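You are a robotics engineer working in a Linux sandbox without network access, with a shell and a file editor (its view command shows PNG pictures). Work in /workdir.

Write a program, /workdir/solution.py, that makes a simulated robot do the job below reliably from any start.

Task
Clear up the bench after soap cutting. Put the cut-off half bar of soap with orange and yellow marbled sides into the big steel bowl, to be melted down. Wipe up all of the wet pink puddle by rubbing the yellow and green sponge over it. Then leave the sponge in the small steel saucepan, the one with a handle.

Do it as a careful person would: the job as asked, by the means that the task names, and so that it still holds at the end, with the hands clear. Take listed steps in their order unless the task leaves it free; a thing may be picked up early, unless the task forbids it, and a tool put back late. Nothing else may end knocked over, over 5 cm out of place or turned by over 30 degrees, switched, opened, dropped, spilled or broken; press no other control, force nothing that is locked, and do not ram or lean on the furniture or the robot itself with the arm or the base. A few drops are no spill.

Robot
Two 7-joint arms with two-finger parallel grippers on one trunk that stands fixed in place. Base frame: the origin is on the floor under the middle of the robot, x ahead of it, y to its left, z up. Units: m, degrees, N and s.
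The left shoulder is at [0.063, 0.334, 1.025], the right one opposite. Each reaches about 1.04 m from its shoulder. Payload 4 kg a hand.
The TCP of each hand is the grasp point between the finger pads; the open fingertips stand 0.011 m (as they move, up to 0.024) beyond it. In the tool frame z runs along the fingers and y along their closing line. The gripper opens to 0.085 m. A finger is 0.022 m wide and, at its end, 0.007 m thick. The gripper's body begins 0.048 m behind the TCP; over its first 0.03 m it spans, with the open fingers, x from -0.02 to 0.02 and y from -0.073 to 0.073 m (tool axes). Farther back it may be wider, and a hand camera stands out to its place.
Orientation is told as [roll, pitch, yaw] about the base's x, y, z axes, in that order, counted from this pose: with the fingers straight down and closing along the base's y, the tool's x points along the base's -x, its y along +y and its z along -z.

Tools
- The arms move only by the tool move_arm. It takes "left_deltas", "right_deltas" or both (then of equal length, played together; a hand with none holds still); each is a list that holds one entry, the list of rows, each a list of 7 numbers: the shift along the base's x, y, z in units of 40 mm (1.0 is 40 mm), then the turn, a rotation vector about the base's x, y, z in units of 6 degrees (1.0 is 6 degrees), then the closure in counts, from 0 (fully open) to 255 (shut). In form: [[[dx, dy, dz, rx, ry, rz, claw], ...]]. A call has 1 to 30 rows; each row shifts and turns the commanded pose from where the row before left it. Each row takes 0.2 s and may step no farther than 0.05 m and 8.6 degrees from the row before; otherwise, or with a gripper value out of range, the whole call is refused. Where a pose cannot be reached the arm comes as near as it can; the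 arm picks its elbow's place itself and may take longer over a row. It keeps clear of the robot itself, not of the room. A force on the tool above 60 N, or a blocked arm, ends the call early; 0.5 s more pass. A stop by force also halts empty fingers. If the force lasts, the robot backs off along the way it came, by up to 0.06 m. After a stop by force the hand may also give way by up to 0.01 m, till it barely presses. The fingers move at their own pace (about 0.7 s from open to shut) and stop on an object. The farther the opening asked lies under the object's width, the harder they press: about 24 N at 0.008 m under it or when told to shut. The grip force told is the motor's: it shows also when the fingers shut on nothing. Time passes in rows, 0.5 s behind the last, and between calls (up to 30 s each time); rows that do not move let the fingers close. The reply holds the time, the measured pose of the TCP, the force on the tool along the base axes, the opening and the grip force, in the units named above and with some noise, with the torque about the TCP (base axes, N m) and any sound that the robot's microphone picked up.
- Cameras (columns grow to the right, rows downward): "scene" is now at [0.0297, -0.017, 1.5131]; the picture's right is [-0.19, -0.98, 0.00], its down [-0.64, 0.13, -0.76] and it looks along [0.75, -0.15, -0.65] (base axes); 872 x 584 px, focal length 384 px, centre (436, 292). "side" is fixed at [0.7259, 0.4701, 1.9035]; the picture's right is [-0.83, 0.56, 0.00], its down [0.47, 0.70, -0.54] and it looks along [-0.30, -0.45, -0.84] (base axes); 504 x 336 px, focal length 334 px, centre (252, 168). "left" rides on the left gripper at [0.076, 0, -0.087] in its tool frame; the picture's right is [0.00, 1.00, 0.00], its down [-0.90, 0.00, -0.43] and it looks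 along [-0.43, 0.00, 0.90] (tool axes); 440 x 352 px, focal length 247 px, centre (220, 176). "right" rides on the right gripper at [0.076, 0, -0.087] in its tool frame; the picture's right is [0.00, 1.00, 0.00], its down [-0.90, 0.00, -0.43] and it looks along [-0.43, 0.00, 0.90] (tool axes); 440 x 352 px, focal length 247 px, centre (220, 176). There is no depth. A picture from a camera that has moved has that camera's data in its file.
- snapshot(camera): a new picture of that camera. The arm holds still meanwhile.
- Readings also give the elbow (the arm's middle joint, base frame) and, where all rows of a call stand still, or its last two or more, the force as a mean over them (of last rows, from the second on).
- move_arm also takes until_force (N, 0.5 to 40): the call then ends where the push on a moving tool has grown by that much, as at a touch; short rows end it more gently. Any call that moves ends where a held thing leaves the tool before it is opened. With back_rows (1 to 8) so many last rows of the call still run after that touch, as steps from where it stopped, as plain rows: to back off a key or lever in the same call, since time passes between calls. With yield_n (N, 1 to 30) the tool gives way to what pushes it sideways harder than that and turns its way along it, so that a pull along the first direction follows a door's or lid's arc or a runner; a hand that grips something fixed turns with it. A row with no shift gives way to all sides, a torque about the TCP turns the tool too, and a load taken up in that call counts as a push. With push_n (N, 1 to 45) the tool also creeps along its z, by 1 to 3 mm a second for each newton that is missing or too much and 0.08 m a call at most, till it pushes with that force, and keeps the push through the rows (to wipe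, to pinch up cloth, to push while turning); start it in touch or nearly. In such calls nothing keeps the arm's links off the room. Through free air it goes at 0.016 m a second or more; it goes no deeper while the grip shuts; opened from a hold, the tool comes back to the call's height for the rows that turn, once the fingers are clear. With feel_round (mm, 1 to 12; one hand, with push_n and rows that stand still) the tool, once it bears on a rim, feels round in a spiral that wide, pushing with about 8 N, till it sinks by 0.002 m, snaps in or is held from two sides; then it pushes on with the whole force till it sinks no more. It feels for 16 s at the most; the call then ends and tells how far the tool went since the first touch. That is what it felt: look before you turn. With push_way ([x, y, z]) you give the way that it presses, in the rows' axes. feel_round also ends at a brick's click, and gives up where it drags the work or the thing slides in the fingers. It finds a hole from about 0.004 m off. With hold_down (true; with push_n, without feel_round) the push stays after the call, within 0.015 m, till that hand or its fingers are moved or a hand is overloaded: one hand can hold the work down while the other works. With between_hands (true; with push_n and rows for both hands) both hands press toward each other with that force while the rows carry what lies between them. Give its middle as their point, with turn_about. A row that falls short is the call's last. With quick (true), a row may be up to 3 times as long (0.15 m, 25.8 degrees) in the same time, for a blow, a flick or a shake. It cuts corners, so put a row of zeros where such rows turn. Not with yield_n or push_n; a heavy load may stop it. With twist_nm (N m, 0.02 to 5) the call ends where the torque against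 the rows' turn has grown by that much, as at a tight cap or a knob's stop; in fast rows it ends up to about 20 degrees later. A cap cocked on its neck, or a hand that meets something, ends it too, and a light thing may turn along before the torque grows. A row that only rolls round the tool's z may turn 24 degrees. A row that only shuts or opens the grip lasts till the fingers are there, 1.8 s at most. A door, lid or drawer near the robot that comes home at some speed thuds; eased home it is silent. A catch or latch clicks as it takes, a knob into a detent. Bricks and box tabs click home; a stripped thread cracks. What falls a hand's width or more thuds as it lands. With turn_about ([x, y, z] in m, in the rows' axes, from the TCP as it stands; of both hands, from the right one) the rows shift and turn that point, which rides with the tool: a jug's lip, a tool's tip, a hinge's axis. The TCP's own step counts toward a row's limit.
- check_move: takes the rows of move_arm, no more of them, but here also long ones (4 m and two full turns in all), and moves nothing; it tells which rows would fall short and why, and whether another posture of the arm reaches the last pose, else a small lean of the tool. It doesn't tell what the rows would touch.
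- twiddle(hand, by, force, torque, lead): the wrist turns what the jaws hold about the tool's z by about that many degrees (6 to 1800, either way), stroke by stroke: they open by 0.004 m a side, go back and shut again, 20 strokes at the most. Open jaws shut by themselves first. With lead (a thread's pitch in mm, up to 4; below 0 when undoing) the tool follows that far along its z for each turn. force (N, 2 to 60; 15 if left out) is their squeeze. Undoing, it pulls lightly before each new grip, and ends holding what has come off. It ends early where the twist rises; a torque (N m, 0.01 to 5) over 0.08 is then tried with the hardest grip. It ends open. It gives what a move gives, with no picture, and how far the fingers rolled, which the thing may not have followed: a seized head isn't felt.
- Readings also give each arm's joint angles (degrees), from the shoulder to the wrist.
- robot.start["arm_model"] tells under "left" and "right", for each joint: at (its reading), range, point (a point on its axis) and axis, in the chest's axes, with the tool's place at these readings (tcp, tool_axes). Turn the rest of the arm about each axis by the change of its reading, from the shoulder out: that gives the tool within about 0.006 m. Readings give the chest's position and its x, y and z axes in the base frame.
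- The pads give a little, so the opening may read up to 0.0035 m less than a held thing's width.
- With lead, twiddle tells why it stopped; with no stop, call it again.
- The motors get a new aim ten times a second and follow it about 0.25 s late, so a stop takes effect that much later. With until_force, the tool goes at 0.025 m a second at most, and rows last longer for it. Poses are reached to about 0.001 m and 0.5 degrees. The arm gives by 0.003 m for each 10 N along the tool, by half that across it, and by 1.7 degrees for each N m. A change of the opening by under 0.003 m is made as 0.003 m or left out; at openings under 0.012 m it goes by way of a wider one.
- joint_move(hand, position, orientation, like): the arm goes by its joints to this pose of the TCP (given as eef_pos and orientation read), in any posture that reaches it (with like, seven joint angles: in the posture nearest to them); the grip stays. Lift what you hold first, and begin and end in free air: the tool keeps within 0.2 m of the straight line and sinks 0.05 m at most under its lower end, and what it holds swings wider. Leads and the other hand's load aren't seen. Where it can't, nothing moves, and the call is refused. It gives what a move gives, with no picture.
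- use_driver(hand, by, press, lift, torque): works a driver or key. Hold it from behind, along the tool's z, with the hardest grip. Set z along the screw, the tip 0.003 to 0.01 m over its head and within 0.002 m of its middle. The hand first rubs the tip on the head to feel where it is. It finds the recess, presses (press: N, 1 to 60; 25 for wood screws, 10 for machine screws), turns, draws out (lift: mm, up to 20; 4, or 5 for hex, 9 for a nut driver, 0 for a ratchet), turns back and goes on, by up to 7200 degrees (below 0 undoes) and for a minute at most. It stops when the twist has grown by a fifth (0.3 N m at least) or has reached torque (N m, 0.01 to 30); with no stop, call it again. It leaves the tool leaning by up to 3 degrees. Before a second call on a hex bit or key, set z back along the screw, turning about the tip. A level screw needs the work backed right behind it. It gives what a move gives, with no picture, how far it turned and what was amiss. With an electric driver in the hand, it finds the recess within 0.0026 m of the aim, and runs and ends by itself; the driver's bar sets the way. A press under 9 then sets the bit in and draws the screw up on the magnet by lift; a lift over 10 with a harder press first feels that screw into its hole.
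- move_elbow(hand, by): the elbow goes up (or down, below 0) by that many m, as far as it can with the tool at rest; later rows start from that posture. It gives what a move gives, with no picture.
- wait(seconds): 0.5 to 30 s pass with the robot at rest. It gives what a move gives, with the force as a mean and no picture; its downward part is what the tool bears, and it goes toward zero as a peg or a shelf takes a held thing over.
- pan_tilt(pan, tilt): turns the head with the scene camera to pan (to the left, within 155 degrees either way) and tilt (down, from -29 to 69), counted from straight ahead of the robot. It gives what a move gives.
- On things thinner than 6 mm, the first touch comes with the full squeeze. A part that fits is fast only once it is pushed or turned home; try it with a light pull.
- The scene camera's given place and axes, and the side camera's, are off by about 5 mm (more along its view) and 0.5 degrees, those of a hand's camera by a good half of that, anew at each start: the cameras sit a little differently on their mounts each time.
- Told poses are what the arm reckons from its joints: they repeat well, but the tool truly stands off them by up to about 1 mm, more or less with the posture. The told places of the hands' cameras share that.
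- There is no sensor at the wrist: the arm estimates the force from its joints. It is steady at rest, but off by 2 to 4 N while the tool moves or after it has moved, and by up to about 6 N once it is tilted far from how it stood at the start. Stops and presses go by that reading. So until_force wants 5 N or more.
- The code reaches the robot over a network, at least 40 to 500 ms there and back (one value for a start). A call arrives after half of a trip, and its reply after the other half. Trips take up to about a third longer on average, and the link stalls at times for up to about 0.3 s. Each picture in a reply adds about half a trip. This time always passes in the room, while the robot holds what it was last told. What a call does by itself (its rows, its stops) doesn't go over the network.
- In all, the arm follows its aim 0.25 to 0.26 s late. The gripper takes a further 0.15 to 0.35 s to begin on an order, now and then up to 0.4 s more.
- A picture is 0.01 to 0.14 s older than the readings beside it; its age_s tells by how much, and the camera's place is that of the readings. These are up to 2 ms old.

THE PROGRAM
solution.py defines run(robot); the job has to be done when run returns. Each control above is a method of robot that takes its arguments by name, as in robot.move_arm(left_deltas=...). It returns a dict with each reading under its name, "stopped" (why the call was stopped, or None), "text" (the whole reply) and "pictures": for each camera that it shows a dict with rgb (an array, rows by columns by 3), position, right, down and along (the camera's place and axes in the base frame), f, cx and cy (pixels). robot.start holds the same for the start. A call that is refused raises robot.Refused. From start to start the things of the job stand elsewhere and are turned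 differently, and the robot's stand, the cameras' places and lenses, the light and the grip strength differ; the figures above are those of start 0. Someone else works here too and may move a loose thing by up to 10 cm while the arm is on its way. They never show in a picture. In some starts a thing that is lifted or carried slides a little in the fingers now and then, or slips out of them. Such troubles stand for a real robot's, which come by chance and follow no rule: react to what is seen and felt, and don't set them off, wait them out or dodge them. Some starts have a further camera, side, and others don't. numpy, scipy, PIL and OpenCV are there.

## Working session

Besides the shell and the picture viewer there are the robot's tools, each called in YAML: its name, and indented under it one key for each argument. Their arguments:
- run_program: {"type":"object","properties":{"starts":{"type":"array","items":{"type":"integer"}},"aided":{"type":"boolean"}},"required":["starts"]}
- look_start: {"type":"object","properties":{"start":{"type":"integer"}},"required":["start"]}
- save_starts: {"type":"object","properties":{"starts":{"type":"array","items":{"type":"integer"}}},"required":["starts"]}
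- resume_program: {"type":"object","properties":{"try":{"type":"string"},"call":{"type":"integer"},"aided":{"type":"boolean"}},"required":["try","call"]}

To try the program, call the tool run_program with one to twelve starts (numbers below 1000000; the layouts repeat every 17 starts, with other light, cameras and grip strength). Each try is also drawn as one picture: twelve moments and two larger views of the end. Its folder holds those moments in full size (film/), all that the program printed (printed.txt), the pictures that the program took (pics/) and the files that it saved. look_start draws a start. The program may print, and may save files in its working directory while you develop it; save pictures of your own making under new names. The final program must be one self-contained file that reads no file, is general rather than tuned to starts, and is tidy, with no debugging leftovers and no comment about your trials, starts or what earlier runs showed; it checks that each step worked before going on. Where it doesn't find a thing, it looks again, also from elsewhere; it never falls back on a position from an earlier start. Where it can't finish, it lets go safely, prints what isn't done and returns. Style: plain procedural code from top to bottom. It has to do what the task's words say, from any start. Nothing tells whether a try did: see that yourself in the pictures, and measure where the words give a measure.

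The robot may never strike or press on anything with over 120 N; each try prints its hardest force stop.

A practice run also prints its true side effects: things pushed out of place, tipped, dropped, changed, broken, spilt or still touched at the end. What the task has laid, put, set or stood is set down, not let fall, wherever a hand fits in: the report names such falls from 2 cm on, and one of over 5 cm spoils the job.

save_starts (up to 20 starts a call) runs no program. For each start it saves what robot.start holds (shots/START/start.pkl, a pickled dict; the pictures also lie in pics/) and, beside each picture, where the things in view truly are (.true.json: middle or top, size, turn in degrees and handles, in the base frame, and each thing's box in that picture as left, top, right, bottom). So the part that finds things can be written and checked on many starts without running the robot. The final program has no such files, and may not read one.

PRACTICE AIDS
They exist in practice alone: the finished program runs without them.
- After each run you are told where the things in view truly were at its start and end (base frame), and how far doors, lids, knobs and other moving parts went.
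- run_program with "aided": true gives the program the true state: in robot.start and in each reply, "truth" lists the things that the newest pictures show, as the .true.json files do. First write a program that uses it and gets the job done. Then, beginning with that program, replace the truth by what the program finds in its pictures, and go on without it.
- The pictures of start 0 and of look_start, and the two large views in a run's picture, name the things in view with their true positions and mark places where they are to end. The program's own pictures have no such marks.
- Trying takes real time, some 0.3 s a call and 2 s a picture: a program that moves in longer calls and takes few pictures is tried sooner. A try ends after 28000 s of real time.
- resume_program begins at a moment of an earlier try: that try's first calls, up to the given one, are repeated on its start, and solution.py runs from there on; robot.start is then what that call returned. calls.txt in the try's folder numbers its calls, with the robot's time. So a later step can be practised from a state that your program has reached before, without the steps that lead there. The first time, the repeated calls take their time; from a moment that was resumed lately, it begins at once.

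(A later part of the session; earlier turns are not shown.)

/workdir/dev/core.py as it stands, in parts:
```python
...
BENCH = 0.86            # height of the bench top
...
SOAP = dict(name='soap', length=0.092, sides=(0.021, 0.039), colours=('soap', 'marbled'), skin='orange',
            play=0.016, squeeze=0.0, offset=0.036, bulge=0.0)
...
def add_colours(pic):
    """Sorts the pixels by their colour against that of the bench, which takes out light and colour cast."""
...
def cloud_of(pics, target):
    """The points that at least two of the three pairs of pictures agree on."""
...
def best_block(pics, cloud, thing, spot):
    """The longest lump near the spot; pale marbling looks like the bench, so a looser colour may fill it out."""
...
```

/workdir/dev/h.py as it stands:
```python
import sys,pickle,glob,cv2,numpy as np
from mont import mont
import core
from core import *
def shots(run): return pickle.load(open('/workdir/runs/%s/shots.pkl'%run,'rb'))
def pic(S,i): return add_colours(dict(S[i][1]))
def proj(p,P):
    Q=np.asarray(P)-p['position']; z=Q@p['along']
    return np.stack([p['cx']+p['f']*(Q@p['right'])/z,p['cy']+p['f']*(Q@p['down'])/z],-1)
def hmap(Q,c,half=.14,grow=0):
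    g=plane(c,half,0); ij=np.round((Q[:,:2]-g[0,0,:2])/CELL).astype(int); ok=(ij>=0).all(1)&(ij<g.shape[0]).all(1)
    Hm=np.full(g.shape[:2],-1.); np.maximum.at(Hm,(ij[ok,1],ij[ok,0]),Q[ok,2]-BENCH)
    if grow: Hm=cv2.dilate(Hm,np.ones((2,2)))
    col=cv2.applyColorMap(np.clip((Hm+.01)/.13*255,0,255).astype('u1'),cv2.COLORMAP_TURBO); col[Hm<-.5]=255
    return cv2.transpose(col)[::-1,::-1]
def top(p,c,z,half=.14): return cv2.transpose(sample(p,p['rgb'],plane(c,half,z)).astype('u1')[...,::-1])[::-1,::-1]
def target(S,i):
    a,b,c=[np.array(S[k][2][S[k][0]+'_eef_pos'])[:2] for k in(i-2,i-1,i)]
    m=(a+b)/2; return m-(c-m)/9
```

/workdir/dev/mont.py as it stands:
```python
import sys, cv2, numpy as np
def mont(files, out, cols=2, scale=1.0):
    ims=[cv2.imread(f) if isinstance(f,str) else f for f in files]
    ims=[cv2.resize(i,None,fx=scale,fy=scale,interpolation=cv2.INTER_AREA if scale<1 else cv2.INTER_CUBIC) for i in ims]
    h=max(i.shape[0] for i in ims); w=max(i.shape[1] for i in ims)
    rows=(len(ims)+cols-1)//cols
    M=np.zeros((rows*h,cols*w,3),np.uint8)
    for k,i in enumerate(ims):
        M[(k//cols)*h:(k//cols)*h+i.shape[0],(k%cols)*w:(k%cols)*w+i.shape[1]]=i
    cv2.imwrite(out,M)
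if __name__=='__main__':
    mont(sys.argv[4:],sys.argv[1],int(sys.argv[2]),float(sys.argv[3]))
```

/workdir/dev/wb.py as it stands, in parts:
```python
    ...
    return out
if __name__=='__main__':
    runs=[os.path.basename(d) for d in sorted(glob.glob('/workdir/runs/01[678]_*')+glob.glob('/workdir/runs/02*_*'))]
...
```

run_program:
  starts: [5001,5002,5003,5004,5005,5006,5007,5008,5009,5010,5011,5012]

```text
start 5001: the program ran to its end; ended at 179 s after 111 calls; force stops 0; side effects: none; picture: runs/029_start5001/film.png
truly, at the start (base frame, m): marbled soap half bar middle [0.436, 0.47, 0.879], turned -120.0 degrees; steel mixing bowl middle [0.57, 0.09, 0.922], turned -90.0 degrees; sponge middle [0.54, -0.275, 0.876]; milk pan middle [0.505, -0.604, 0.909], turned -154.0 degrees; tar soap bar middle [0.49, 0.267, 0.9], turned -90.0 degrees; tar soap bar middle [0.486, 0.261, 0.873], turned -90.0 degrees; charcoal soap bar middle [0.579, 0.349, 0.893], turned -90.0 degrees
truly, at the end (base frame, m): marbled soap half bar middle [0.572, 0.093, 0.883], turned -77.0 degrees; steel mixing bowl middle [0.57, 0.09, 0.922], turned -90.0 degrees; sponge middle [0.567, -0.573, 0.881]; milk pan middle [0.505, -0.604, 0.909], turned -154.0 degrees; plain soap bar middle [0.529, 0.423, 0.929], turned -90.0 degrees; plain soap bar middle [0.527, 0.44, 0.9], turned -90.0 degrees; clay soap bar middle [0.508, 0.564, 0.893], turned -90.0 degrees; clay soap bar middle [0.53, 0.564, 0.893], turned -90.0 degrees; rose soap bar middle [0.552, 0.565, 0.893], turned -90.0 degrees; plain soap bar middle [0.527, 0.441, 0.873], turned -90.0 degrees; rose soap bar middle [0.572, 0.564, 0.892], turned -90.0 degrees; sage soap bar middle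 [0.595, 0.46, 0.893], turned -90.0 degrees; rose soap bar middle [0.595, 0.564, 0.892], turned -90.0 degrees; sage soap bar middle [0.619, 0.459, 0.893], turned -90.0 degrees; rose soap bar middle [0.621, 0.565, 0.893], turned -90.0 degrees; charcoal soap bar middle [0.579, 0.349, 0.893], turned -90.0 degrees
truly, parts that move: press ram slides from 0 (shut) to 38 (open) mm: -0 at the start, -0 to -0 on the way, -0 at the end; press lever turns from 0 (shut) to 90 (open) degrees: -0 at the start, -0 to -0 on the way, -0 at the end; kitchen scale tare button slides from 0 (shut) to 2 (open) mm: -0 at the start, -0 to -0 on the way, -0 at the end

start 5002: the program ran to its end; ended at 216 s after 133 calls; force stops 0; side effects: none; picture: runs/029_start5002/film.png
truly, at the start (base frame, m): marbled soap half bar middle [0.446, 0.459, 0.879], turned -90.0 degrees; steel mixing bowl middle [0.57, 0.14, 0.922], turned -90.0 degrees; sponge middle [0.443, -0.147, 0.876]; milk pan middle [0.497, -0.623, 0.909], turned -66.0 degrees; tar soap bar middle [0.49, 0.317, 0.9], turned -90.0 degrees; tar soap bar middle [0.486, 0.311, 0.873], turned -90.0 degrees
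truly, at the end (base frame, m): marbled soap half bar middle [0.567, 0.132, 0.883], turned -72.0 degrees; steel mixing bowl middle [0.57, 0.14, 0.922], turned -90.0 degrees; sponge middle [0.47, -0.557, 0.881]; milk pan middle [0.497, -0.623, 0.909], turned -66.0 degrees; plain soap bar middle [0.529, 0.473, 0.929], turned -90.0 degrees; plain soap bar middle [0.527, 0.49, 0.9], turned -90.0 degrees; clay soap bar middle [0.508, 0.614, 0.893], turned -90.0 degrees; plain soap bar middle [0.527, 0.491, 0.873], turned -90.0 degrees; clay soap bar middle [0.53, 0.614, 0.893], turned -90.0 degrees; tar soap bar middle [0.49, 0.317, 0.9], turned -90.0 degrees; rose soap bar middle [0.552, 0.615, 0.893], turned -90.0 degrees; sage soap bar middle [0.595, 0.51, 0.893], turned -90.0 degrees; charcoal soap bar middle [0.58, 0.399, 0.893], turned -90.0 degrees; rose soap bar middle [0.572, 0.614, 0.892], turned -90.0 degrees; sage soap bar middle [0.619, 0.509, 0.893], turned -90.0 degrees; rose soap bar middle [0.595, 0.614, 0.892], turned -90.0 degrees
truly, parts that move: press ram slides from 0 (shut) to 38 (open) mm: -0 at the start, -0 to -0 on the way, -0 at the end; press lever turns from 0 (shut) to 90 (open) degrees: -0 at the start, -0 to -0 on the way, -0 at the end; kitchen scale tare button slides from 0 (shut) to 2 (open) mm: -0 at the start, -0 to -0 on the way, -0 at the end

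start 5003: the program ran to its end; ended at 212 s after 133 calls; force stops 0; side effects: none; picture: runs/029_start5003/film.png
truly, at the start (base frame, m): marbled soap half bar middle [0.439, 0.426, 0.879], turned -114.0 degrees; steel mixing bowl middle [0.57, 0.09, 0.922], turned -90.0 degrees; sponge middle [0.456, -0.15, 0.876]; milk pan middle [0.512, -0.648, 0.909], turned -83.0 degrees; tar soap bar middle [0.49, 0.267, 0.9], turned -90.0 degrees; tar soap bar middle [0.486, 0.261, 0.873], turned -90.0 degrees; charcoal soap bar middle [0.579, 0.349, 0.893], turned -90.0 degrees
truly, at the end (base frame, m): marbled soap half bar middle [0.563, 0.088, 0.883], turned -76.0 degrees; steel mixing bowl middle [0.57, 0.09, 0.922], turned -90.0 degrees; sponge middle [0.503, -0.572, 0.881]; milk pan middle [0.512, -0.648, 0.909], turned -83.0 degrees; plain soap bar middle [0.529, 0.423, 0.929], turned -90.0 degrees; plain soap bar middle [0.527, 0.44, 0.9], turned -90.0 degrees; clay soap bar middle [0.508, 0.564, 0.893], turned -90.0 degrees; clay soap bar middle [0.53, 0.564, 0.893], turned -90.0 degrees; rose soap bar middle [0.552, 0.565, 0.893], turned -90.0 degrees; plain soap bar middle [0.527, 0.441, 0.873], turned -90.0 degrees; rose soap bar middle [0.572, 0.564, 0.892], turned -90.0 degrees; sage soap bar middle [0.595, 0.46, 0.893], turned -90.0 degrees; rose soap bar middle [0.595, 0.564, 0.892], turned -90.0 degrees; sage soap bar middle [0.619, 0.459, 0.893], turned -90.0 degrees; rose soap bar middle [0.621, 0.565, 0.893], turned -90.0 degrees; charcoal soap bar middle [0.579, 0.349, 0.893], turned -90.0 degrees
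truly, parts that move: press ram slides from 0 (shut) to 38 (open) mm: -0 at the start, -0 to -0 on the way, -0 at the end; press lever turns from 0 (shut) to 90 (open) degrees: -0 at the start, -0 to -0 on the way, -0 at the end; kitchen scale tare button slides from 0 (shut) to 2 (open) mm: -0 at the start, -0 to -0 on the way, -0 at the end

start 5004: the program ran to its end; ended at 219 s after 134 calls; force stops 0; side effects: none; picture: runs/029_start5004/film.png
truly, at the start (base frame, m): marbled soap half bar middle [0.496, 0.409, 0.879], turned -90.0 degrees; steel mixing bowl middle [0.62, 0.09, 0.922], turned -90.0 degrees; sponge middle [0.536, -0.179, 0.876]; milk pan middle [0.558, -0.536, 0.909], turned -17.0 degrees; tar soap bar middle [0.54, 0.267, 0.9], turned -90.0 degrees; tar soap bar middle [0.536, 0.261, 0.873], turned -90.0 degrees
truly, at the end (base frame, m): marbled soap half bar middle [0.615, 0.092, 0.883], turned -75.0 degrees; steel mixing bowl middle [0.62, 0.09, 0.922], turned -90.0 degrees; sponge middle [0.484, -0.515, 0.881]; milk pan middle [0.558, -0.536, 0.909], turned -17.0 degrees; plain soap bar middle [0.579, 0.423, 0.929], turned -90.0 degrees; clay soap bar middle [0.558, 0.564, 0.893], turned -90.0 degrees; plain soap bar middle [0.577, 0.44, 0.9], turned -90.0 degrees; clay soap bar middle [0.58, 0.564, 0.893], turned -90.0 degrees; rose soap bar middle [0.602, 0.565, 0.893], turned -90.0 degrees; plain soap bar middle [0.577, 0.441, 0.873], turned -90.0 degrees; rose soap bar middle [0.622, 0.564, 0.892], turned -90.0 degrees; sage soap bar middle [0.645, 0.46, 0.893], turned -90.0 degrees; rose soap bar middle [0.645, 0.564, 0.892], turned -90.0 degrees; tar soap bar middle [0.54, 0.267, 0.9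], turned -90.0 degrees; sage soap bar middle [0.669, 0.459, 0.893], turned -90.0 degrees; charcoal soap bar middle [0.63, 0.349, 0.893], turned -90.0 degrees
truly, parts that move: press ram slides from 0 (shut) to 38 (open) mm: -0 at the start, -0 to -0 on the way, -0 at the end; press lever turns from 0 (shut) to 90 (open) degrees: -0 at the start, -0 to -0 on the way, -0 at the end; kitchen scale tare button slides from 0 (shut) to 2 (open) mm: -0 at the start, -0 to -0 on the way, -0 at the end

start 5005: the program ran to its end; ended at 181 s after 111 calls; force stops 0; side effects: none; picture: runs/029_start5005/film.png
truly, at the start (base frame, m): marbled soap half bar middle [0.528, 0.395, 0.879], turned -92.0 degrees; steel mixing bowl middle [0.67, 0.04, 0.922], turned -90.0 degrees; sponge middle [0.549, -0.24, 0.876]; milk pan middle [0.705, -0.513, 0.909], turned 86.0 degrees; tar soap bar middle [0.59, 0.217, 0.9], turned -90.0 degrees; tar soap bar middle [0.586, 0.211, 0.873], turned -90.0 degrees
truly, at the end (base frame, m): marbled soap half bar middle [0.671, 0.039, 0.883], turned -77.0 degrees; steel mixing bowl middle [0.67, 0.04, 0.922], turned -90.0 degrees; sponge middle [0.696, -0.583, 0.881]; milk pan middle [0.705, -0.513, 0.909], turned 86.0 degrees; clay soap bar middle [0.608, 0.514, 0.893], turned -90.0 degrees; plain soap bar middle [0.629, 0.373, 0.929], turned -90.0 degrees; clay soap bar middle [0.63, 0.514, 0.893], turned -90.0 degrees; plain soap bar middle [0.627, 0.39, 0.9], turned -90.0 degrees; rose soap bar middle [0.652, 0.515, 0.893], turned -90.0 degrees; rose soap bar middle [0.672, 0.514, 0.892], turned -90.0 degrees; plain soap bar middle [0.627, 0.391, 0.873], turned -90.0 degrees; rose soap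 bar middle [0.695, 0.514, 0.892], turned -90.0 degrees; sage soap bar middle [0.695, 0.41, 0.893], turned -90.0 degrees; rose soap bar middle [0.721, 0.515, 0.893], turned -90.0 degrees
truly, parts that move: press ram slides from 0 (shut) to 38 (open) mm: -0 at the start, -0 to -0 on the way, -0 at the end; press lever turns from 0 (shut) to 90 (open) degrees: -0 at the start, -0 to -0 on the way, -0 at the end; pink pigment pump slides from 0 (shut) to 13 (open) mm: -0 at the start, -0 to -0 on the way, -0 at the end; kitchen scale tare button slides from 0 (shut) to 2 (open) mm: -0 at the start, -0 to -0 on the way, -0 at the end

start 5006: the program ran to its end; ended at 178 s after 113 calls; force stops 0; side effects: none; picture: runs/029_start5006/film.png
truly, at the start (base frame, m): marbled soap half bar middle [0.487, 0.435, 0.879], turned 85.0 degrees; steel mixing bowl middle [0.62, 0.09, 0.922], turned -90.0 degrees; sponge middle [0.518, -0.215, 0.876]; milk pan middle [0.553, -0.629, 0.909], turned -158.0 degrees; tar soap bar middle [0.54, 0.267, 0.9], turned -90.0 degrees; tar soap bar middle [0.536, 0.261, 0.873], turned -90.0 degrees
truly, at the end (base frame, m): marbled soap half bar middle [0.613, 0.087, 0.883], turned 106.0 degrees; steel mixing bowl middle [0.62, 0.09, 0.922], turned -90.0 degrees; sponge middle [0.622, -0.602, 0.881]; milk pan middle [0.553, -0.629, 0.909], turned -158.0 degrees; plain soap bar middle [0.579, 0.423, 0.929], turned -90.0 degrees; clay soap bar middle [0.558, 0.564, 0.893], turned -90.0 degrees; plain soap bar middle [0.577, 0.44, 0.9], turned -90.0 degrees; clay soap bar middle [0.58, 0.564, 0.893], turned -90.0 degrees; rose soap bar middle [0.602, 0.565, 0.893], turned -90.0 degrees; plain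 soap bar middle [0.577, 0.441, 0.873], turned -90.0 degrees; rose soap bar middle [0.622, 0.564, 0.892], turned -90.0 degrees; sage soap bar middle [0.645, 0.46, 0.893], turned -90.0 degrees; rose soap bar middle [0.645, 0.564, 0.892], turned -90.0 degrees; tar soap bar middle [0.54, 0.267, 0.9], turned -90.0 degrees; sage soap bar middle [0.669, 0.459, 0.893], turned -90.0 degrees; charcoal soap bar middle [0.63, 0.349, 0.893], turned -90.0 degrees
truly, parts that move: press ram slides from 0 (shut) to 38 (open) mm: -0 at the start, -0 to -0 on the way, -0 at the end; press lever turns from 0 (shut) to 90 (open) degrees: -0 at the start, -0 to -0 on the way, -0 at the end; kitchen scale tare button slides from 0 (shut) to 2 (open) mm: -0 at the start, -0 to -0 on the way, -0 at the end

start 5007: the program ran to its end; ended at 249 s after 155 calls; force stops 0; side effects: none; picture: runs/029_start5007/film.png
truly, at the start (base frame, m): marbled soap half bar middle [0.496, 0.459, 0.879], turned -90.0 degrees; steel mixing bowl middle [0.62, 0.14, 0.922], turned -90.0 degrees; sponge middle [0.634, -0.244, 0.876]; milk pan middle [0.529, -0.533, 0.909], turned -119.0 degrees; tar soap bar middle [0.54, 0.317, 0.9], turned -90.0 degrees; tar soap bar middle [0.536, 0.311, 0.873], turned -90.0 degrees
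truly, at the end (base frame, m): marbled soap half bar middle [0.617, 0.142, 0.883], turned -70.0 degrees; steel mixing bowl middle [0.62, 0.14, 0.922], turned -90.0 degrees; sponge middle [0.57, -0.471, 0.881]; milk pan middle [0.529, -0.533, 0.909], turned -119.0 degrees; plain soap bar middle [0.579, 0.473, 0.929], turned -90.0 degrees; plain soap bar middle [0.577, 0.49, 0.9], turned -90.0 degrees; clay soap bar middle [0.558, 0.614, 0.893], turned -90.0 degrees; plain soap bar middle [0.577, 0.491, 0.873], turned -90.0 degrees; clay soap bar middle [0.58, 0.614, 0.893], turned -90.0 degrees; tar soap bar middle [0.54, 0.317, 0.9], turned -90.0 degrees; rose soap bar middle [0.602, 0.615, 0.893], turned -90.0 degrees; sage soap bar middle [0.645, 0.51, 0.893], turned -90.0 degrees; rose soap bar middle [0.622, 0.614, 0.892], turned -90.0 degrees; charcoal soap bar middle [0.63, 0.399, 0.893], turned -90.0 degrees; tar soap bar middle [0.536, 0.311, 0.873], turned -90.0 degrees; sage soap bar middle [0.669, 0.509, 0.893], turned -90.0 degrees
truly, parts that move: press ram slides from 0 (shut) to 38 (open) mm: -0 at the start, -0 to -0 on the way, -0 at the end; press lever turns from 0 (shut) to 90 (open) degrees: -0 at the start, -0 to -0 on the way, -0 at the end; kitchen scale tare button slides from 0 (shut) to 2 (open) mm: -0 at the start, -0 to -0 on the way, -0 at the end

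start 5008: the program ran to its end; ended at 308 s after 216 calls; force stops 0; side effects: none; picture: runs/029_start5008/film.png
truly, at the start (base frame, m): marbled soap half bar middle [0.469, 0.408, 0.879], turned 88.0 degrees; steel mixing bowl middle [0.62, 0.09, 0.922], turned -90.0 degrees; sponge middle [0.492, -0.204, 0.876]; milk pan middle [0.544, -0.521, 0.909], turned -129.0 degrees; tar soap bar middle [0.54, 0.267, 0.9], turned -90.0 degrees; tar soap bar middle [0.536, 0.261, 0.873], turned -90.0 degrees; plain soap bar middle [0.579, 0.423, 0.929], turned -90.0 degrees
truly, at the end (base frame, m): marbled soap half bar middle [0.608, 0.089, 0.883], turned 106.0 degrees; steel mixing bowl middle [0.62, 0.09, 0.922], turned -90.0 degrees; sponge middle [0.594, -0.466, 0.881]; milk pan middle [0.544, -0.521, 0.909], turned -129.0 degrees; plain soap bar middle [0.579, 0.423, 0.929], turned -90.0 degrees; clay soap bar middle [0.558, 0.564, 0.893], turned -90.0 degrees; plain soap bar middle [0.577, 0.44, 0.9], turned -90.0 degrees; clay soap bar middle [0.58, 0.564, 0.893], turned -90.0 degrees; rose soap bar middle [0.602, 0.565, 0.893], turned -90.0 degrees; plain soap bar middle [0.577, 0.441, 0.873], turned -90.0 degrees; rose soap bar middle [0.622, 0.564, 0.892], turned -90.0 degrees; sage soap bar middle [0.645, 0.46, 0.893], turned -90.0 degrees; rose soap bar middle [0.645, 0.564, 0.892], turned -90.0 degrees; tar soap bar middle [0.54, 0.267, 0.9], turned -90.0 degrees; sage soap bar middle [0.669, 0.459, 0.893], turned -90.0 degrees; charcoal soap bar middle [0.63, 0.349, 0.893], turned -90.0 degrees
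truly, parts that move: press ram slides from 0 (shut) to 38 (open) mm: -0 at the start, -0 to -0 on the way, -0 at the end; press lever turns from 0 (shut) to 90 (open) degrees: -0 at the start, -0 to -0 on the way, -0 at the end; kitchen scale tare button slides from 0 (shut) to 2 (open) mm: -0 at the start, -0 to -0 on the way, -0 at the end; pink pigment pump slides from 0 (shut) to 13 (open) mm: -0 at the start, -0 to -0 on the way, -0 at the end

start 5009: the program ran to its end; ended at 188 s after 111 calls; force stops 0; side effects: none; picture: runs/029_start5009/film.png
truly, at the start (base frame, m): marbled soap half bar middle [0.438, 0.613, 0.879], turned 78.0 degrees; steel mixing bowl middle [0.57, 0.14, 0.922], turned -90.0 degrees; sponge middle [0.439, -0.139, 0.876]; milk pan middle [0.498, -0.438, 0.909], turned -45.0 degrees; tar soap bar middle [0.49, 0.317, 0.9], turned -90.0 degrees; tar soap bar middle [0.486, 0.311, 0.873], turned -90.0 degrees; charcoal soap bar middle [0.579, 0.399, 0.893], turned -90.0 degrees; plain soap bar middle [0.529, 0.473, 0.929], turned -90.0 degrees
truly, at the end (base frame, m): marbled soap half bar middle [0.559, 0.139, 0.883], turned -71.0 degrees; steel mixing bowl middle [0.57, 0.14, 0.922], turned -90.0 degrees; sponge middle [0.444, -0.38, 0.881]; milk pan middle [0.498, -0.438, 0.909], turned -45.0 degrees; plain soap bar middle [0.529, 0.473, 0.929], turned -90.0 degrees; plain soap bar middle [0.527, 0.49, 0.9], turned -90.0 degrees; clay soap bar middle [0.508, 0.614, 0.893], turned -90.0 degrees; plain soap bar middle [0.527, 0.491, 0.873], turned -90.0 degrees; clay soap bar middle [0.53, 0.614, 0.893], turned -90.0 degrees; tar soap bar middle [0.49, 0.317, 0.9], turned -90.0 degrees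; rose soap bar middle [0.552, 0.615, 0.893], turned -90.0 degrees; sage soap bar middle [0.595, 0.51, 0.893], turned -90.0 degrees; charcoal soap bar middle [0.579, 0.399, 0.893], turned -90.0 degrees; rose soap bar middle [0.572, 0.614, 0.892], turned -90.0 degrees; sage soap bar middle [0.619, 0.509, 0.893], turned -90.0 degrees; rose soap bar middle [0.595, 0.614, 0.892], turned -90.0 degrees
truly, parts that move: press ram slides from 0 (shut) to 38 (open) mm: -0 at the start, -0 to -0 on the way, -0 at the end; press lever turns from 0 (shut) to 90 (open) degrees: -0 at the start, -0 to -0 on the way, -0 at the end; kitchen scale tare button slides from 0 (shut) to 2 (open) mm: -0 at the start, -0 to -0 on the way, -0 at the end

start 5010: the program ran to its end; ended at 176 s after 111 calls; force stops 0; side effects: none; picture: runs/029_start5010/film.png
truly, at the start (base frame, m): marbled soap half bar middle [0.546, 0.459, 0.879], turned -90.0 degrees; steel mixing bowl middle [0.67, 0.14, 0.922], turned -90.0 degrees; sponge middle [0.576, -0.094, 0.876]; milk pan middle [0.547, -0.323, 0.909], turned -88.0 degrees; tar soap bar middle [0.59, 0.317, 0.9], turned -90.0 degrees; tar soap bar middle [0.586, 0.311, 0.873], turned -90.0 degrees
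truly, at the end (base frame, m): marbled soap half bar middle [0.667, 0.151, 0.883], turned -68.0 degrees; steel mixing bowl middle [0.67, 0.142, 0.922], turned -91.0 degrees; sponge middle [0.547, -0.249, 0.881]; milk pan middle [0.547, -0.323, 0.909], turned -88.0 degrees; plain soap bar middle [0.629, 0.473, 0.929], turned -90.0 degrees; plain soap bar middle [0.627, 0.49, 0.9], turned -90.0 degrees; clay soap bar middle [0.608, 0.614, 0.893], turned -90.0 degrees; plain soap bar middle [0.627, 0.491, 0.873], turned -90.0 degrees; tar soap bar middle [0.59, 0.317, 0.9], turned -90.0 degrees; clay soap bar middle [0.63, 0.614, 0.893], turned -90.0 degrees; rose soap bar middle [0.652, 0.615, 0.893], turned -90.0 degrees; tar soap bar middle [0.586, 0.311, 0.873], turned -90.0 degrees; sage soap bar middle [0.695, 0.51, 0.893], turned -90.0 degrees; rose soap bar middle [0.672, 0.614, 0.892], turned -90.0 degrees; charcoal soap bar middle [0.68, 0.399, 0.893], turned -90.0 degrees; rose soap bar middle [0.695, 0.614, 0.892], turned -90.0 degrees
truly, parts that move: press ram slides from 0 (shut) to 38 (open) mm: -0 at the start, -0 to -0 on the way, -0 at the end; press lever turns from 0 (shut) to 90 (open) degrees: -0 at the start, -0 to -0 on the way, -0 at the end; kitchen scale tare button slides from 0 (shut) to 2 (open) mm: -0 at the start, -0 to -0 on the way, -0 at the end

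start 5011: the program ran to its end; ended at 197 s after 134 calls; force stops 0; side effects: none; picture: runs/029_start5011/film.png
truly, at the start (base frame, m): marbled soap half bar middle [0.451, 0.447, 0.879], turned -88.0 degrees; steel mixing bowl middle [0.527, 0.06, 0.922], turned -84.0 degrees; sponge middle [0.455, -0.181, 0.876]; milk pan middle [0.532, -0.476, 0.909], turned -10.0 degrees; tar soap bar middle [0.49, 0.267, 0.9], turned -90.0 degrees; tar soap bar middle [0.486, 0.261, 0.873], turned -90.0 degrees
truly, at the end (base frame, m): marbled soap half bar middle [0.524, 0.058, 0.883], turned -82.0 degrees; steel mixing bowl middle [0.527, 0.06, 0.922], turned -84.0 degrees; sponge middle [0.459, -0.461, 0.881]; milk pan middle [0.532, -0.476, 0.909], turned -10.0 degrees; plain soap bar middle [0.529, 0.423, 0.929], turned -90.0 degrees; plain soap bar middle [0.527, 0.44, 0.9], turned -90.0 degrees; clay soap bar middle [0.508, 0.564, 0.893], turned -90.0 degrees; clay soap bar middle [0.53, 0.564, 0.893], turned -90.0 degrees; rose soap bar middle [0.552, 0.565, 0.893], turned -90.0 degrees; plain soap bar middle [0.527, 0.441, 0.873], turned -90.0 degrees; rose soap bar middle [0.572, 0.564, 0.892], turned -90.0 degrees; sage soap bar middle [0.595, 0.46, 0.893], turned -90.0 degrees; rose soap bar middle [0.595, 0.564, 0.892], turned -90.0 degrees; sage soap bar middle [0.619, 0.459, 0.893], turned -90.0 degrees; rose soap bar middle [0.621, 0.565, 0.893], turned -90.0 degrees; charcoal soap bar middle [0.58, 0.349, 0.893], turned -90.0 degrees
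truly, parts that move: press ram slides from 0 (shut) to 38 (open) mm: -0 at the start, -0 to -0 on the way, -0 at the end; press lever turns from 0 (shut) to 90 (open) degrees: -0 at the start, -0 to -0 on the way, -0 at the end; kitchen scale tare button slides from 0 (shut) to 2 (open) mm: -0 at the start, -0 to -0 on the way, -0 at the end

start 5012: the program ran to its end; ended at 224 s after 148 calls; force stops 0; side effects: none; picture: runs/029_start5012/film.png
truly, at the start (base frame, m): marbled soap half bar middle [0.521, 0.419, 0.879], turned 87.0 degrees; steel mixing bowl middle [0.67, 0.09, 0.922], turned -90.0 degrees; sponge middle [0.549, -0.142, 0.876]; milk pan middle [0.612, -0.407, 0.909], turned 141.0 degrees; tar soap bar middle [0.59, 0.267, 0.9], turned -90.0 degrees; tar soap bar middle [0.586, 0.261, 0.873], turned -90.0 degrees
truly, at the end (base frame, m): marbled soap half bar middle [0.669, 0.1, 0.883], turned 107.0 degrees; steel mixing bowl middle [0.67, 0.09, 0.922], turned -90.0 degrees; sponge middle [0.669, -0.457, 0.881]; milk pan middle [0.612, -0.407, 0.909], turned 141.0 degrees; plain soap bar middle [0.629, 0.423, 0.929], turned -90.0 degrees; clay soap bar middle [0.608, 0.564, 0.893], turned -90.0 degrees; plain soap bar middle [0.627, 0.44, 0.9], turned -90.0 degrees; clay soap bar middle [0.63, 0.564, 0.893], turned -90.0 degrees; plain soap bar middle [0.627, 0.441, 0.873], turned -90.0 degrees; rose soap bar middle [0.652, 0.565, 0.893], turned -90.0 degrees; rose soap bar middle [0.672, 0.564, 0.892], turned -90.0 degrees; tar soap bar middle [0.59, 0.267, 0.9], turned -90.0 degrees; sage soap bar middle [0.695, 0.46, 0.893], turned -90.0 degrees; rose soap bar middle [0.695, 0.564, 0.892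], turned -90.0 degrees; charcoal soap bar middle [0.679, 0.349, 0.893], turned -90.0 degrees; sage soap bar middle [0.719, 0.459, 0.893], turned -90.0 degrees
truly, parts that move: press ram slides from 0 (shut) to 38 (open) mm: -0 at the start, -0 to -0 on the way, -0 at the end; press lever turns from 0 (shut) to 90 (open) degrees: -0 at the start, -0 to -0 on the way, -0 at the end; kitchen scale tare button slides from 0 (shut) to 2 (open) mm: -0 at the start, -0 to -0 on the way, -0 at the end; pink pigment pump slides from 0 (shut) to 13 (open) mm: -0 at the start, -0 to -0 on the way, -0 at the end
```

```bash
cd /workdir/runs && ls 029_start5008 029_start5008/film | head -50; ls 029_start5008/pics | head -8; cat 029_start*/printed.txt | head; sed -n 20,40p 029_start5008/calls.txt | cut -c1-260
```

```text
029_start5008:
calls.txt
film
film.png
pics
printed.txt
solution.py

029_start5008/film:
00_0s.png
01_18s.png
02_42s.png
03_63s.png
04_86s.png
05_110s.png
06_137s.png
07_162s.png
08_203s.png
09_221s.png
10_261s.png
11_308s.png
000_left.json
000_left.png
000_right.json
000_right.png
000_scene.json
000_scene.png
000_side.json
000_side.png
20 29.0 s snapshot
21 32.5 s move_arm
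22 33.6 s move_arm
23 35.3 s move_arm
24 36.9 s move_arm
25 37.8 s move_arm
26 37.9 s snapshot
27 39.1 s move_arm
28 39.1 s snapshot
29 40.2 s move_arm
30 40.3 s snapshot
31 42.3 s move_arm
32 43.8 s move_arm
33 45.2 s move_arm
34 45.2 s snapshot
35 48.5 s move_arm
36 49.6 s move_arm
37 51.4 s move_arm
38 52.9 s move_arm
39 54.2 s move_arm
40 54.3 s snapshot
```

View /workdir/runs/029_start5008/film.png

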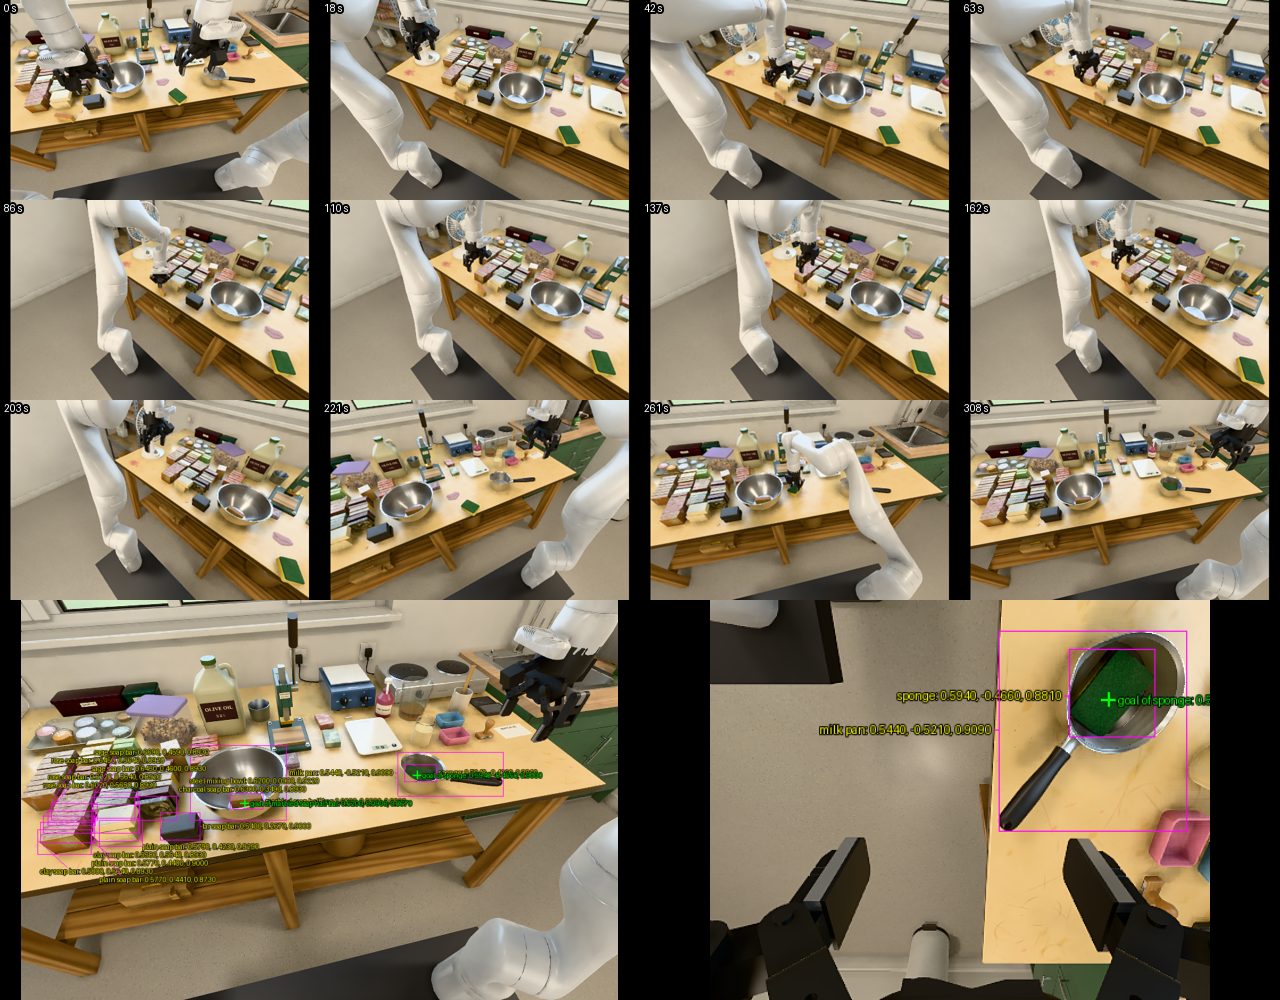

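```bash
cd /workdir/dev && cat > fin.py <<'E'
from h import *
import json,os,sys
def load(f):
    d=json.load(open(f[:-4]+'.json')); d={k:np.asarray(v) for k,v in d.items()}
    d['rgb']=cv2.imread(f)[...,::-1].copy(); return d
if __name__=='__main__':
    fs=sorted(glob.glob('/workdir/runs/029_start5008/pics/*.png')); print([os.path.basename(f)[:-4] for f in fs]); print(open(fs[5][:-4]+'.json').read()[:600])
    tiles=[]
    for d in sorted(glob.glob('/workdir/runs/%s_start*'%sys.argv[1])):
        F=sorted(glob.glob(d+'/film/*.png'))
        a,b=cv2.imread(F[0]),cv2.imread(F[-1])
        t=cv2.resize(b[int(b.shape[0]*.15):int(b.shape[0]*.75),int(b.shape[1]*.1):int(b.shape[1]*.9)],(600,300),interpolation=cv2.INTER_AREA)
        cv2.putText(t,d[-4:],(5,20),0,.7,(0,0,255),2); tiles.append(t)
    cv2.imwrite('m1.png',np.vstack([np.hstack(tiles[i:i+3]) for i in range(0,12,3)]))
E
python fin.py 029
```

```text
['000_left', '000_right', '000_scene', '000_side', '005_scene', '007_left', '011_scene', '014_left', '017_left', '019_left', '024_left', '031_left', '033_left', '035_left', '040_left', '048_left', '050_left', '052_left', '056_left', '058_left', '060_left', '064_scene', '077_left', '079_left', '081_left', '086_left', '093_left', '096_left', '098_left', '102_left', '110_left', '112_left', '114_left', '118_left', '120_left', '123_left', '127_scene', '138_left', '141_left', '143_left', '147_left', '150_left', '156_left', '168_left', '170_left', '172_left', '176_scene', '178_right', '181_scene', '184_right', '186_right', '188_right', '192_scene', '195_right', '197_right', '199_right', '204_right', '206_right', '211_scene', '227_right', '229_scene', '231_right', '234_right', '243_right', '245_right', '247_right']
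{"position": [0.6174, 0.0097, 1.1772], "right": [-0.9983, 0.0572, -0.0102], "down": [0.0473, 0.901, 0.4312], "along": [0.0339, 0.43, -0.9022], "f": 247.4, "cx": 220.0, "cy": 176.0, "age_s": 0.031}
```

View /workdir/dev/m1.png

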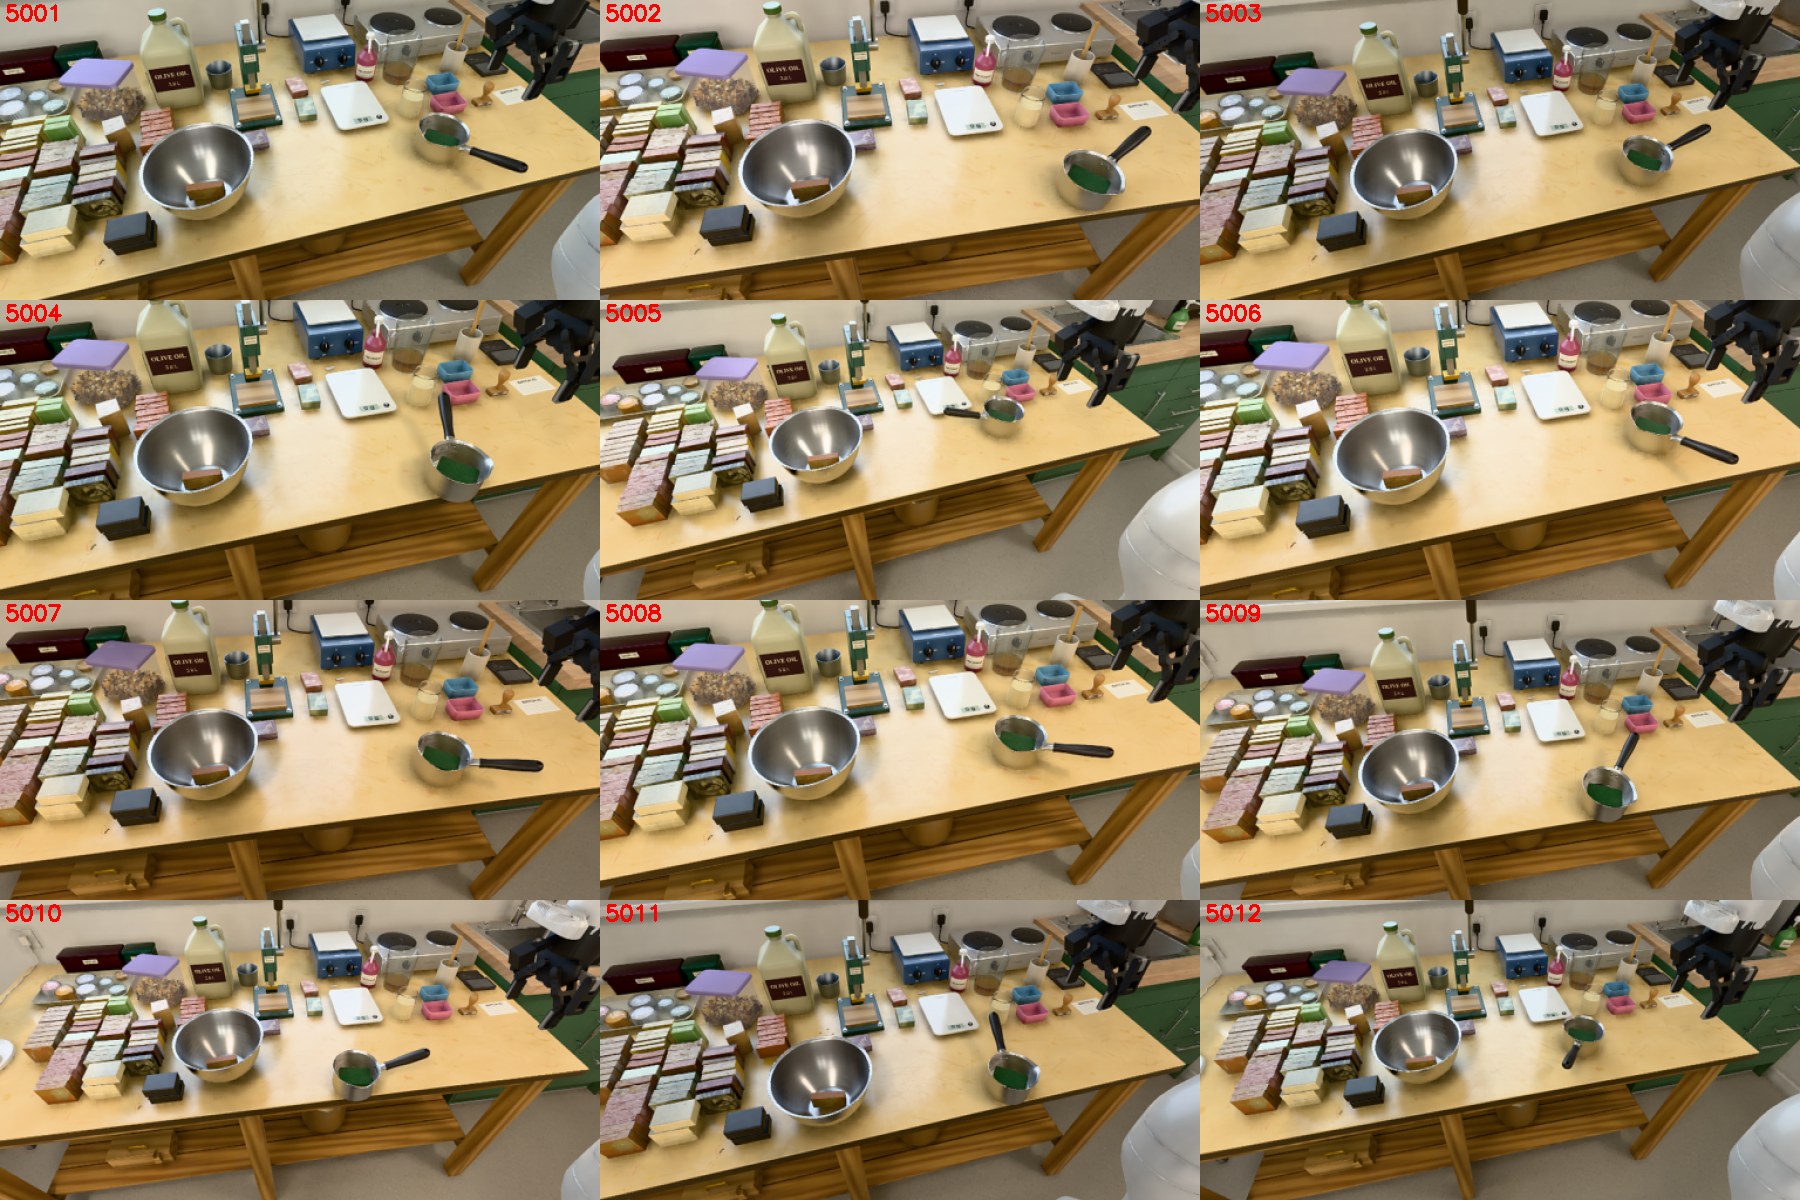

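```bash
cd /workdir/dev && cat > fin2.py <<'E'
from fin import *
from multiprocessing import Pool
def one(d):
    fs=[f for f in sorted(glob.glob(d+'/pics/*.png')) if not os.path.basename(f).startswith('000')]
    P=[(int(os.path.basename(f)[:3]),os.path.basename(f)[4:-4],load(f)) for f in fs]
    out=[]; i=0; tiles=[]
    def tcp(p):
        # tool axes from the camera's
        z=0.9*p['along']-0.43*p['down']; x=-0.43*p['along']-0.9*p['down']
        return p['position']-0.076*x+0.087*z
    while i<len(P):
        n,c,p=P[i]
        if c=='scene': out.append('head'); i+=1; continue
        if i+2<len(P) and all(q[1]==c and abs(tcp(q[2])[2]-1.08)<.006 for q in P[i:i+3]):
            ps=[add_colours(q[2]) for q in P[i:i+3]]; a,b,e=[tcp(q)[:2] for q in ps]; m=(a+b)/2; t=m-(e-m)/9
            if c=='left':
                bl=best_block(ps,cloud_of(ps,t),SOAP,t)
                out.append('SCAN(%s)'%(bl and '%.3f,%.3f,%d,h%d'%(*bl['centre'],bl['yaw'],(bl['top']-BENCH)*1e3)))
            else: out.append('scanR')
            i+=3; continue
        h=(tcp(p)[2]-BENCH)*1e3
        out.append('%s%d'%(c[0],h))
        if c=='right' and abs(h-250)<6: tiles.append(p['rgb'][...,::-1].copy())
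        i+=1
    return d[-4:],out,tiles
if __name__=='__main__':
    R=Pool(2).map(one,sorted(glob.glob('/workdir/runs/%s_start*'%sys.argv[1])))
    T=[]
    for n,o,t in R:
        print(n,' '.join(o)); im=t[-1]; cv2.putText(im,n,(5,20),0,.7,(0,0,255),2); T.append(im)
    cv2.imwrite('m1.png',np.vstack([np.hstack(T[i:i+4]) for i in range(0,12,4)]))
E
python fin2.py 029
```

```text
5001 head l230 head SCAN(0.436,0.468,42,h38) l114 l40 l228 SCAN(0.570,0.092,85,h39) head r229 head scanR head scanR r107 r35 head r249 head r229 r125 scanR
5002 head l228 head SCAN(0.448,0.459,71,h39) l115 l40 SCAN(0.470,0.520,72,h40) SCAN(0.470,0.521,70,h39) l115 l40 l230 SCAN(0.570,0.130,89,h43) head r229 head scanR head scanR r108 r32 head r250 head r229 r125 scanR
5003 head l229 head SCAN(0.438,0.424,46,h38) l115 l40 SCAN(0.449,0.488,51,h37) SCAN(0.450,0.489,51,h39) l114 l41 l229 SCAN(0.562,0.088,85,h38) head r229 head scanR head scanR r108 r33 head r248 head r229 r125 scanR
5004 head l228 head SCAN(0.496,0.410,71,h38) l115 l41 SCAN(0.486,0.376,66,h36) SCAN(0.483,0.369,67,h37) l115 l40 l230 SCAN(0.615,0.093,86,h42) head r228 head scanR head scanR r108 r33 head r250 head r229 r125 scanR
5005 head l229 head SCAN(0.525,0.393,70,h40) l115 l40 l228 SCAN(0.666,0.040,84,h40) head r230 head scanR head scanR r107 r33 head r248 head r229 r124 scanR
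5006 head l227 head SCAN(0.479,0.436,66,h37) l115 l40 l228 SCAN(0.609,0.099,87,h31) head r228 head scanR head scanR r108 r34 head r249 head r229 r125 scanR
5007 head l228 head SCAN(0.493,0.460,70,h37) l116 l41 SCAN(0.493,0.460,70,h37) l115 l41 SCAN(0.493,0.460,69,h38) SCAN(0.489,0.457,69,h38) l115 l41 l228 SCAN(0.616,0.145,92,h35) head r229 head scanR head scanR r108 r33 head r250 head r230 r124 scanR
5008 head l230 head SCAN(0.463,0.414,69,h38) l116 SCAN(0.460,0.414,69,h39) l109 SCAN(0.460,0.414,68,h38) SCAN(0.472,0.408,69,h36) head SCAN(0.481,0.483,69,h38) l116 SCAN(0.479,0.484,69,h38) l111 SCAN(0.478,0.484,68,h39) SCAN(0.490,0.480,69,h39) head SCAN(0.493,0.497,68,h38) l115 l40 l230 SCAN(0.606,0.099,88,h39) head r229 head scanR head scanR r107 r33 head r250 head r229 r124 scanR
5009 head l229 head SCAN(0.433,0.615,58,h38) l114 l40 l230 SCAN(0.556,0.146,90,h40) head r229 head scanR head scanR r108 r33 head r249 head r228 r125 scanR
5010 head l230 head SCAN(0.542,0.459,71,h37) l115 l41 l230 SCAN(0.665,0.155,94,h33) head r230 head scanR head scanR r108 r32 head r249 head r229 r125 scanR
5011 head l229 head SCAN(0.451,0.445,74,h40) l114 l40 SCAN(0.437,0.519,75,h39) SCAN(0.438,0.523,74,h39) l115 l41 l230 SCAN(0.523,0.055,79,h42) head r229 head scanR head scanR r108 r33 head r250 head r229 r125 scanR
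5012 head l230 head SCAN(0.525,0.419,67,h38) l114 SCAN(0.569,0.458,70,h38) SCAN(0.566,0.464,69,h40) l110 l39 SCAN(0.569,0.458,69,h39) l108 l38 l229 SCAN(0.672,0.100,88,h44) head r230 head scanR head scanR r108 r33 head r249 head r228 r125 scanR
```

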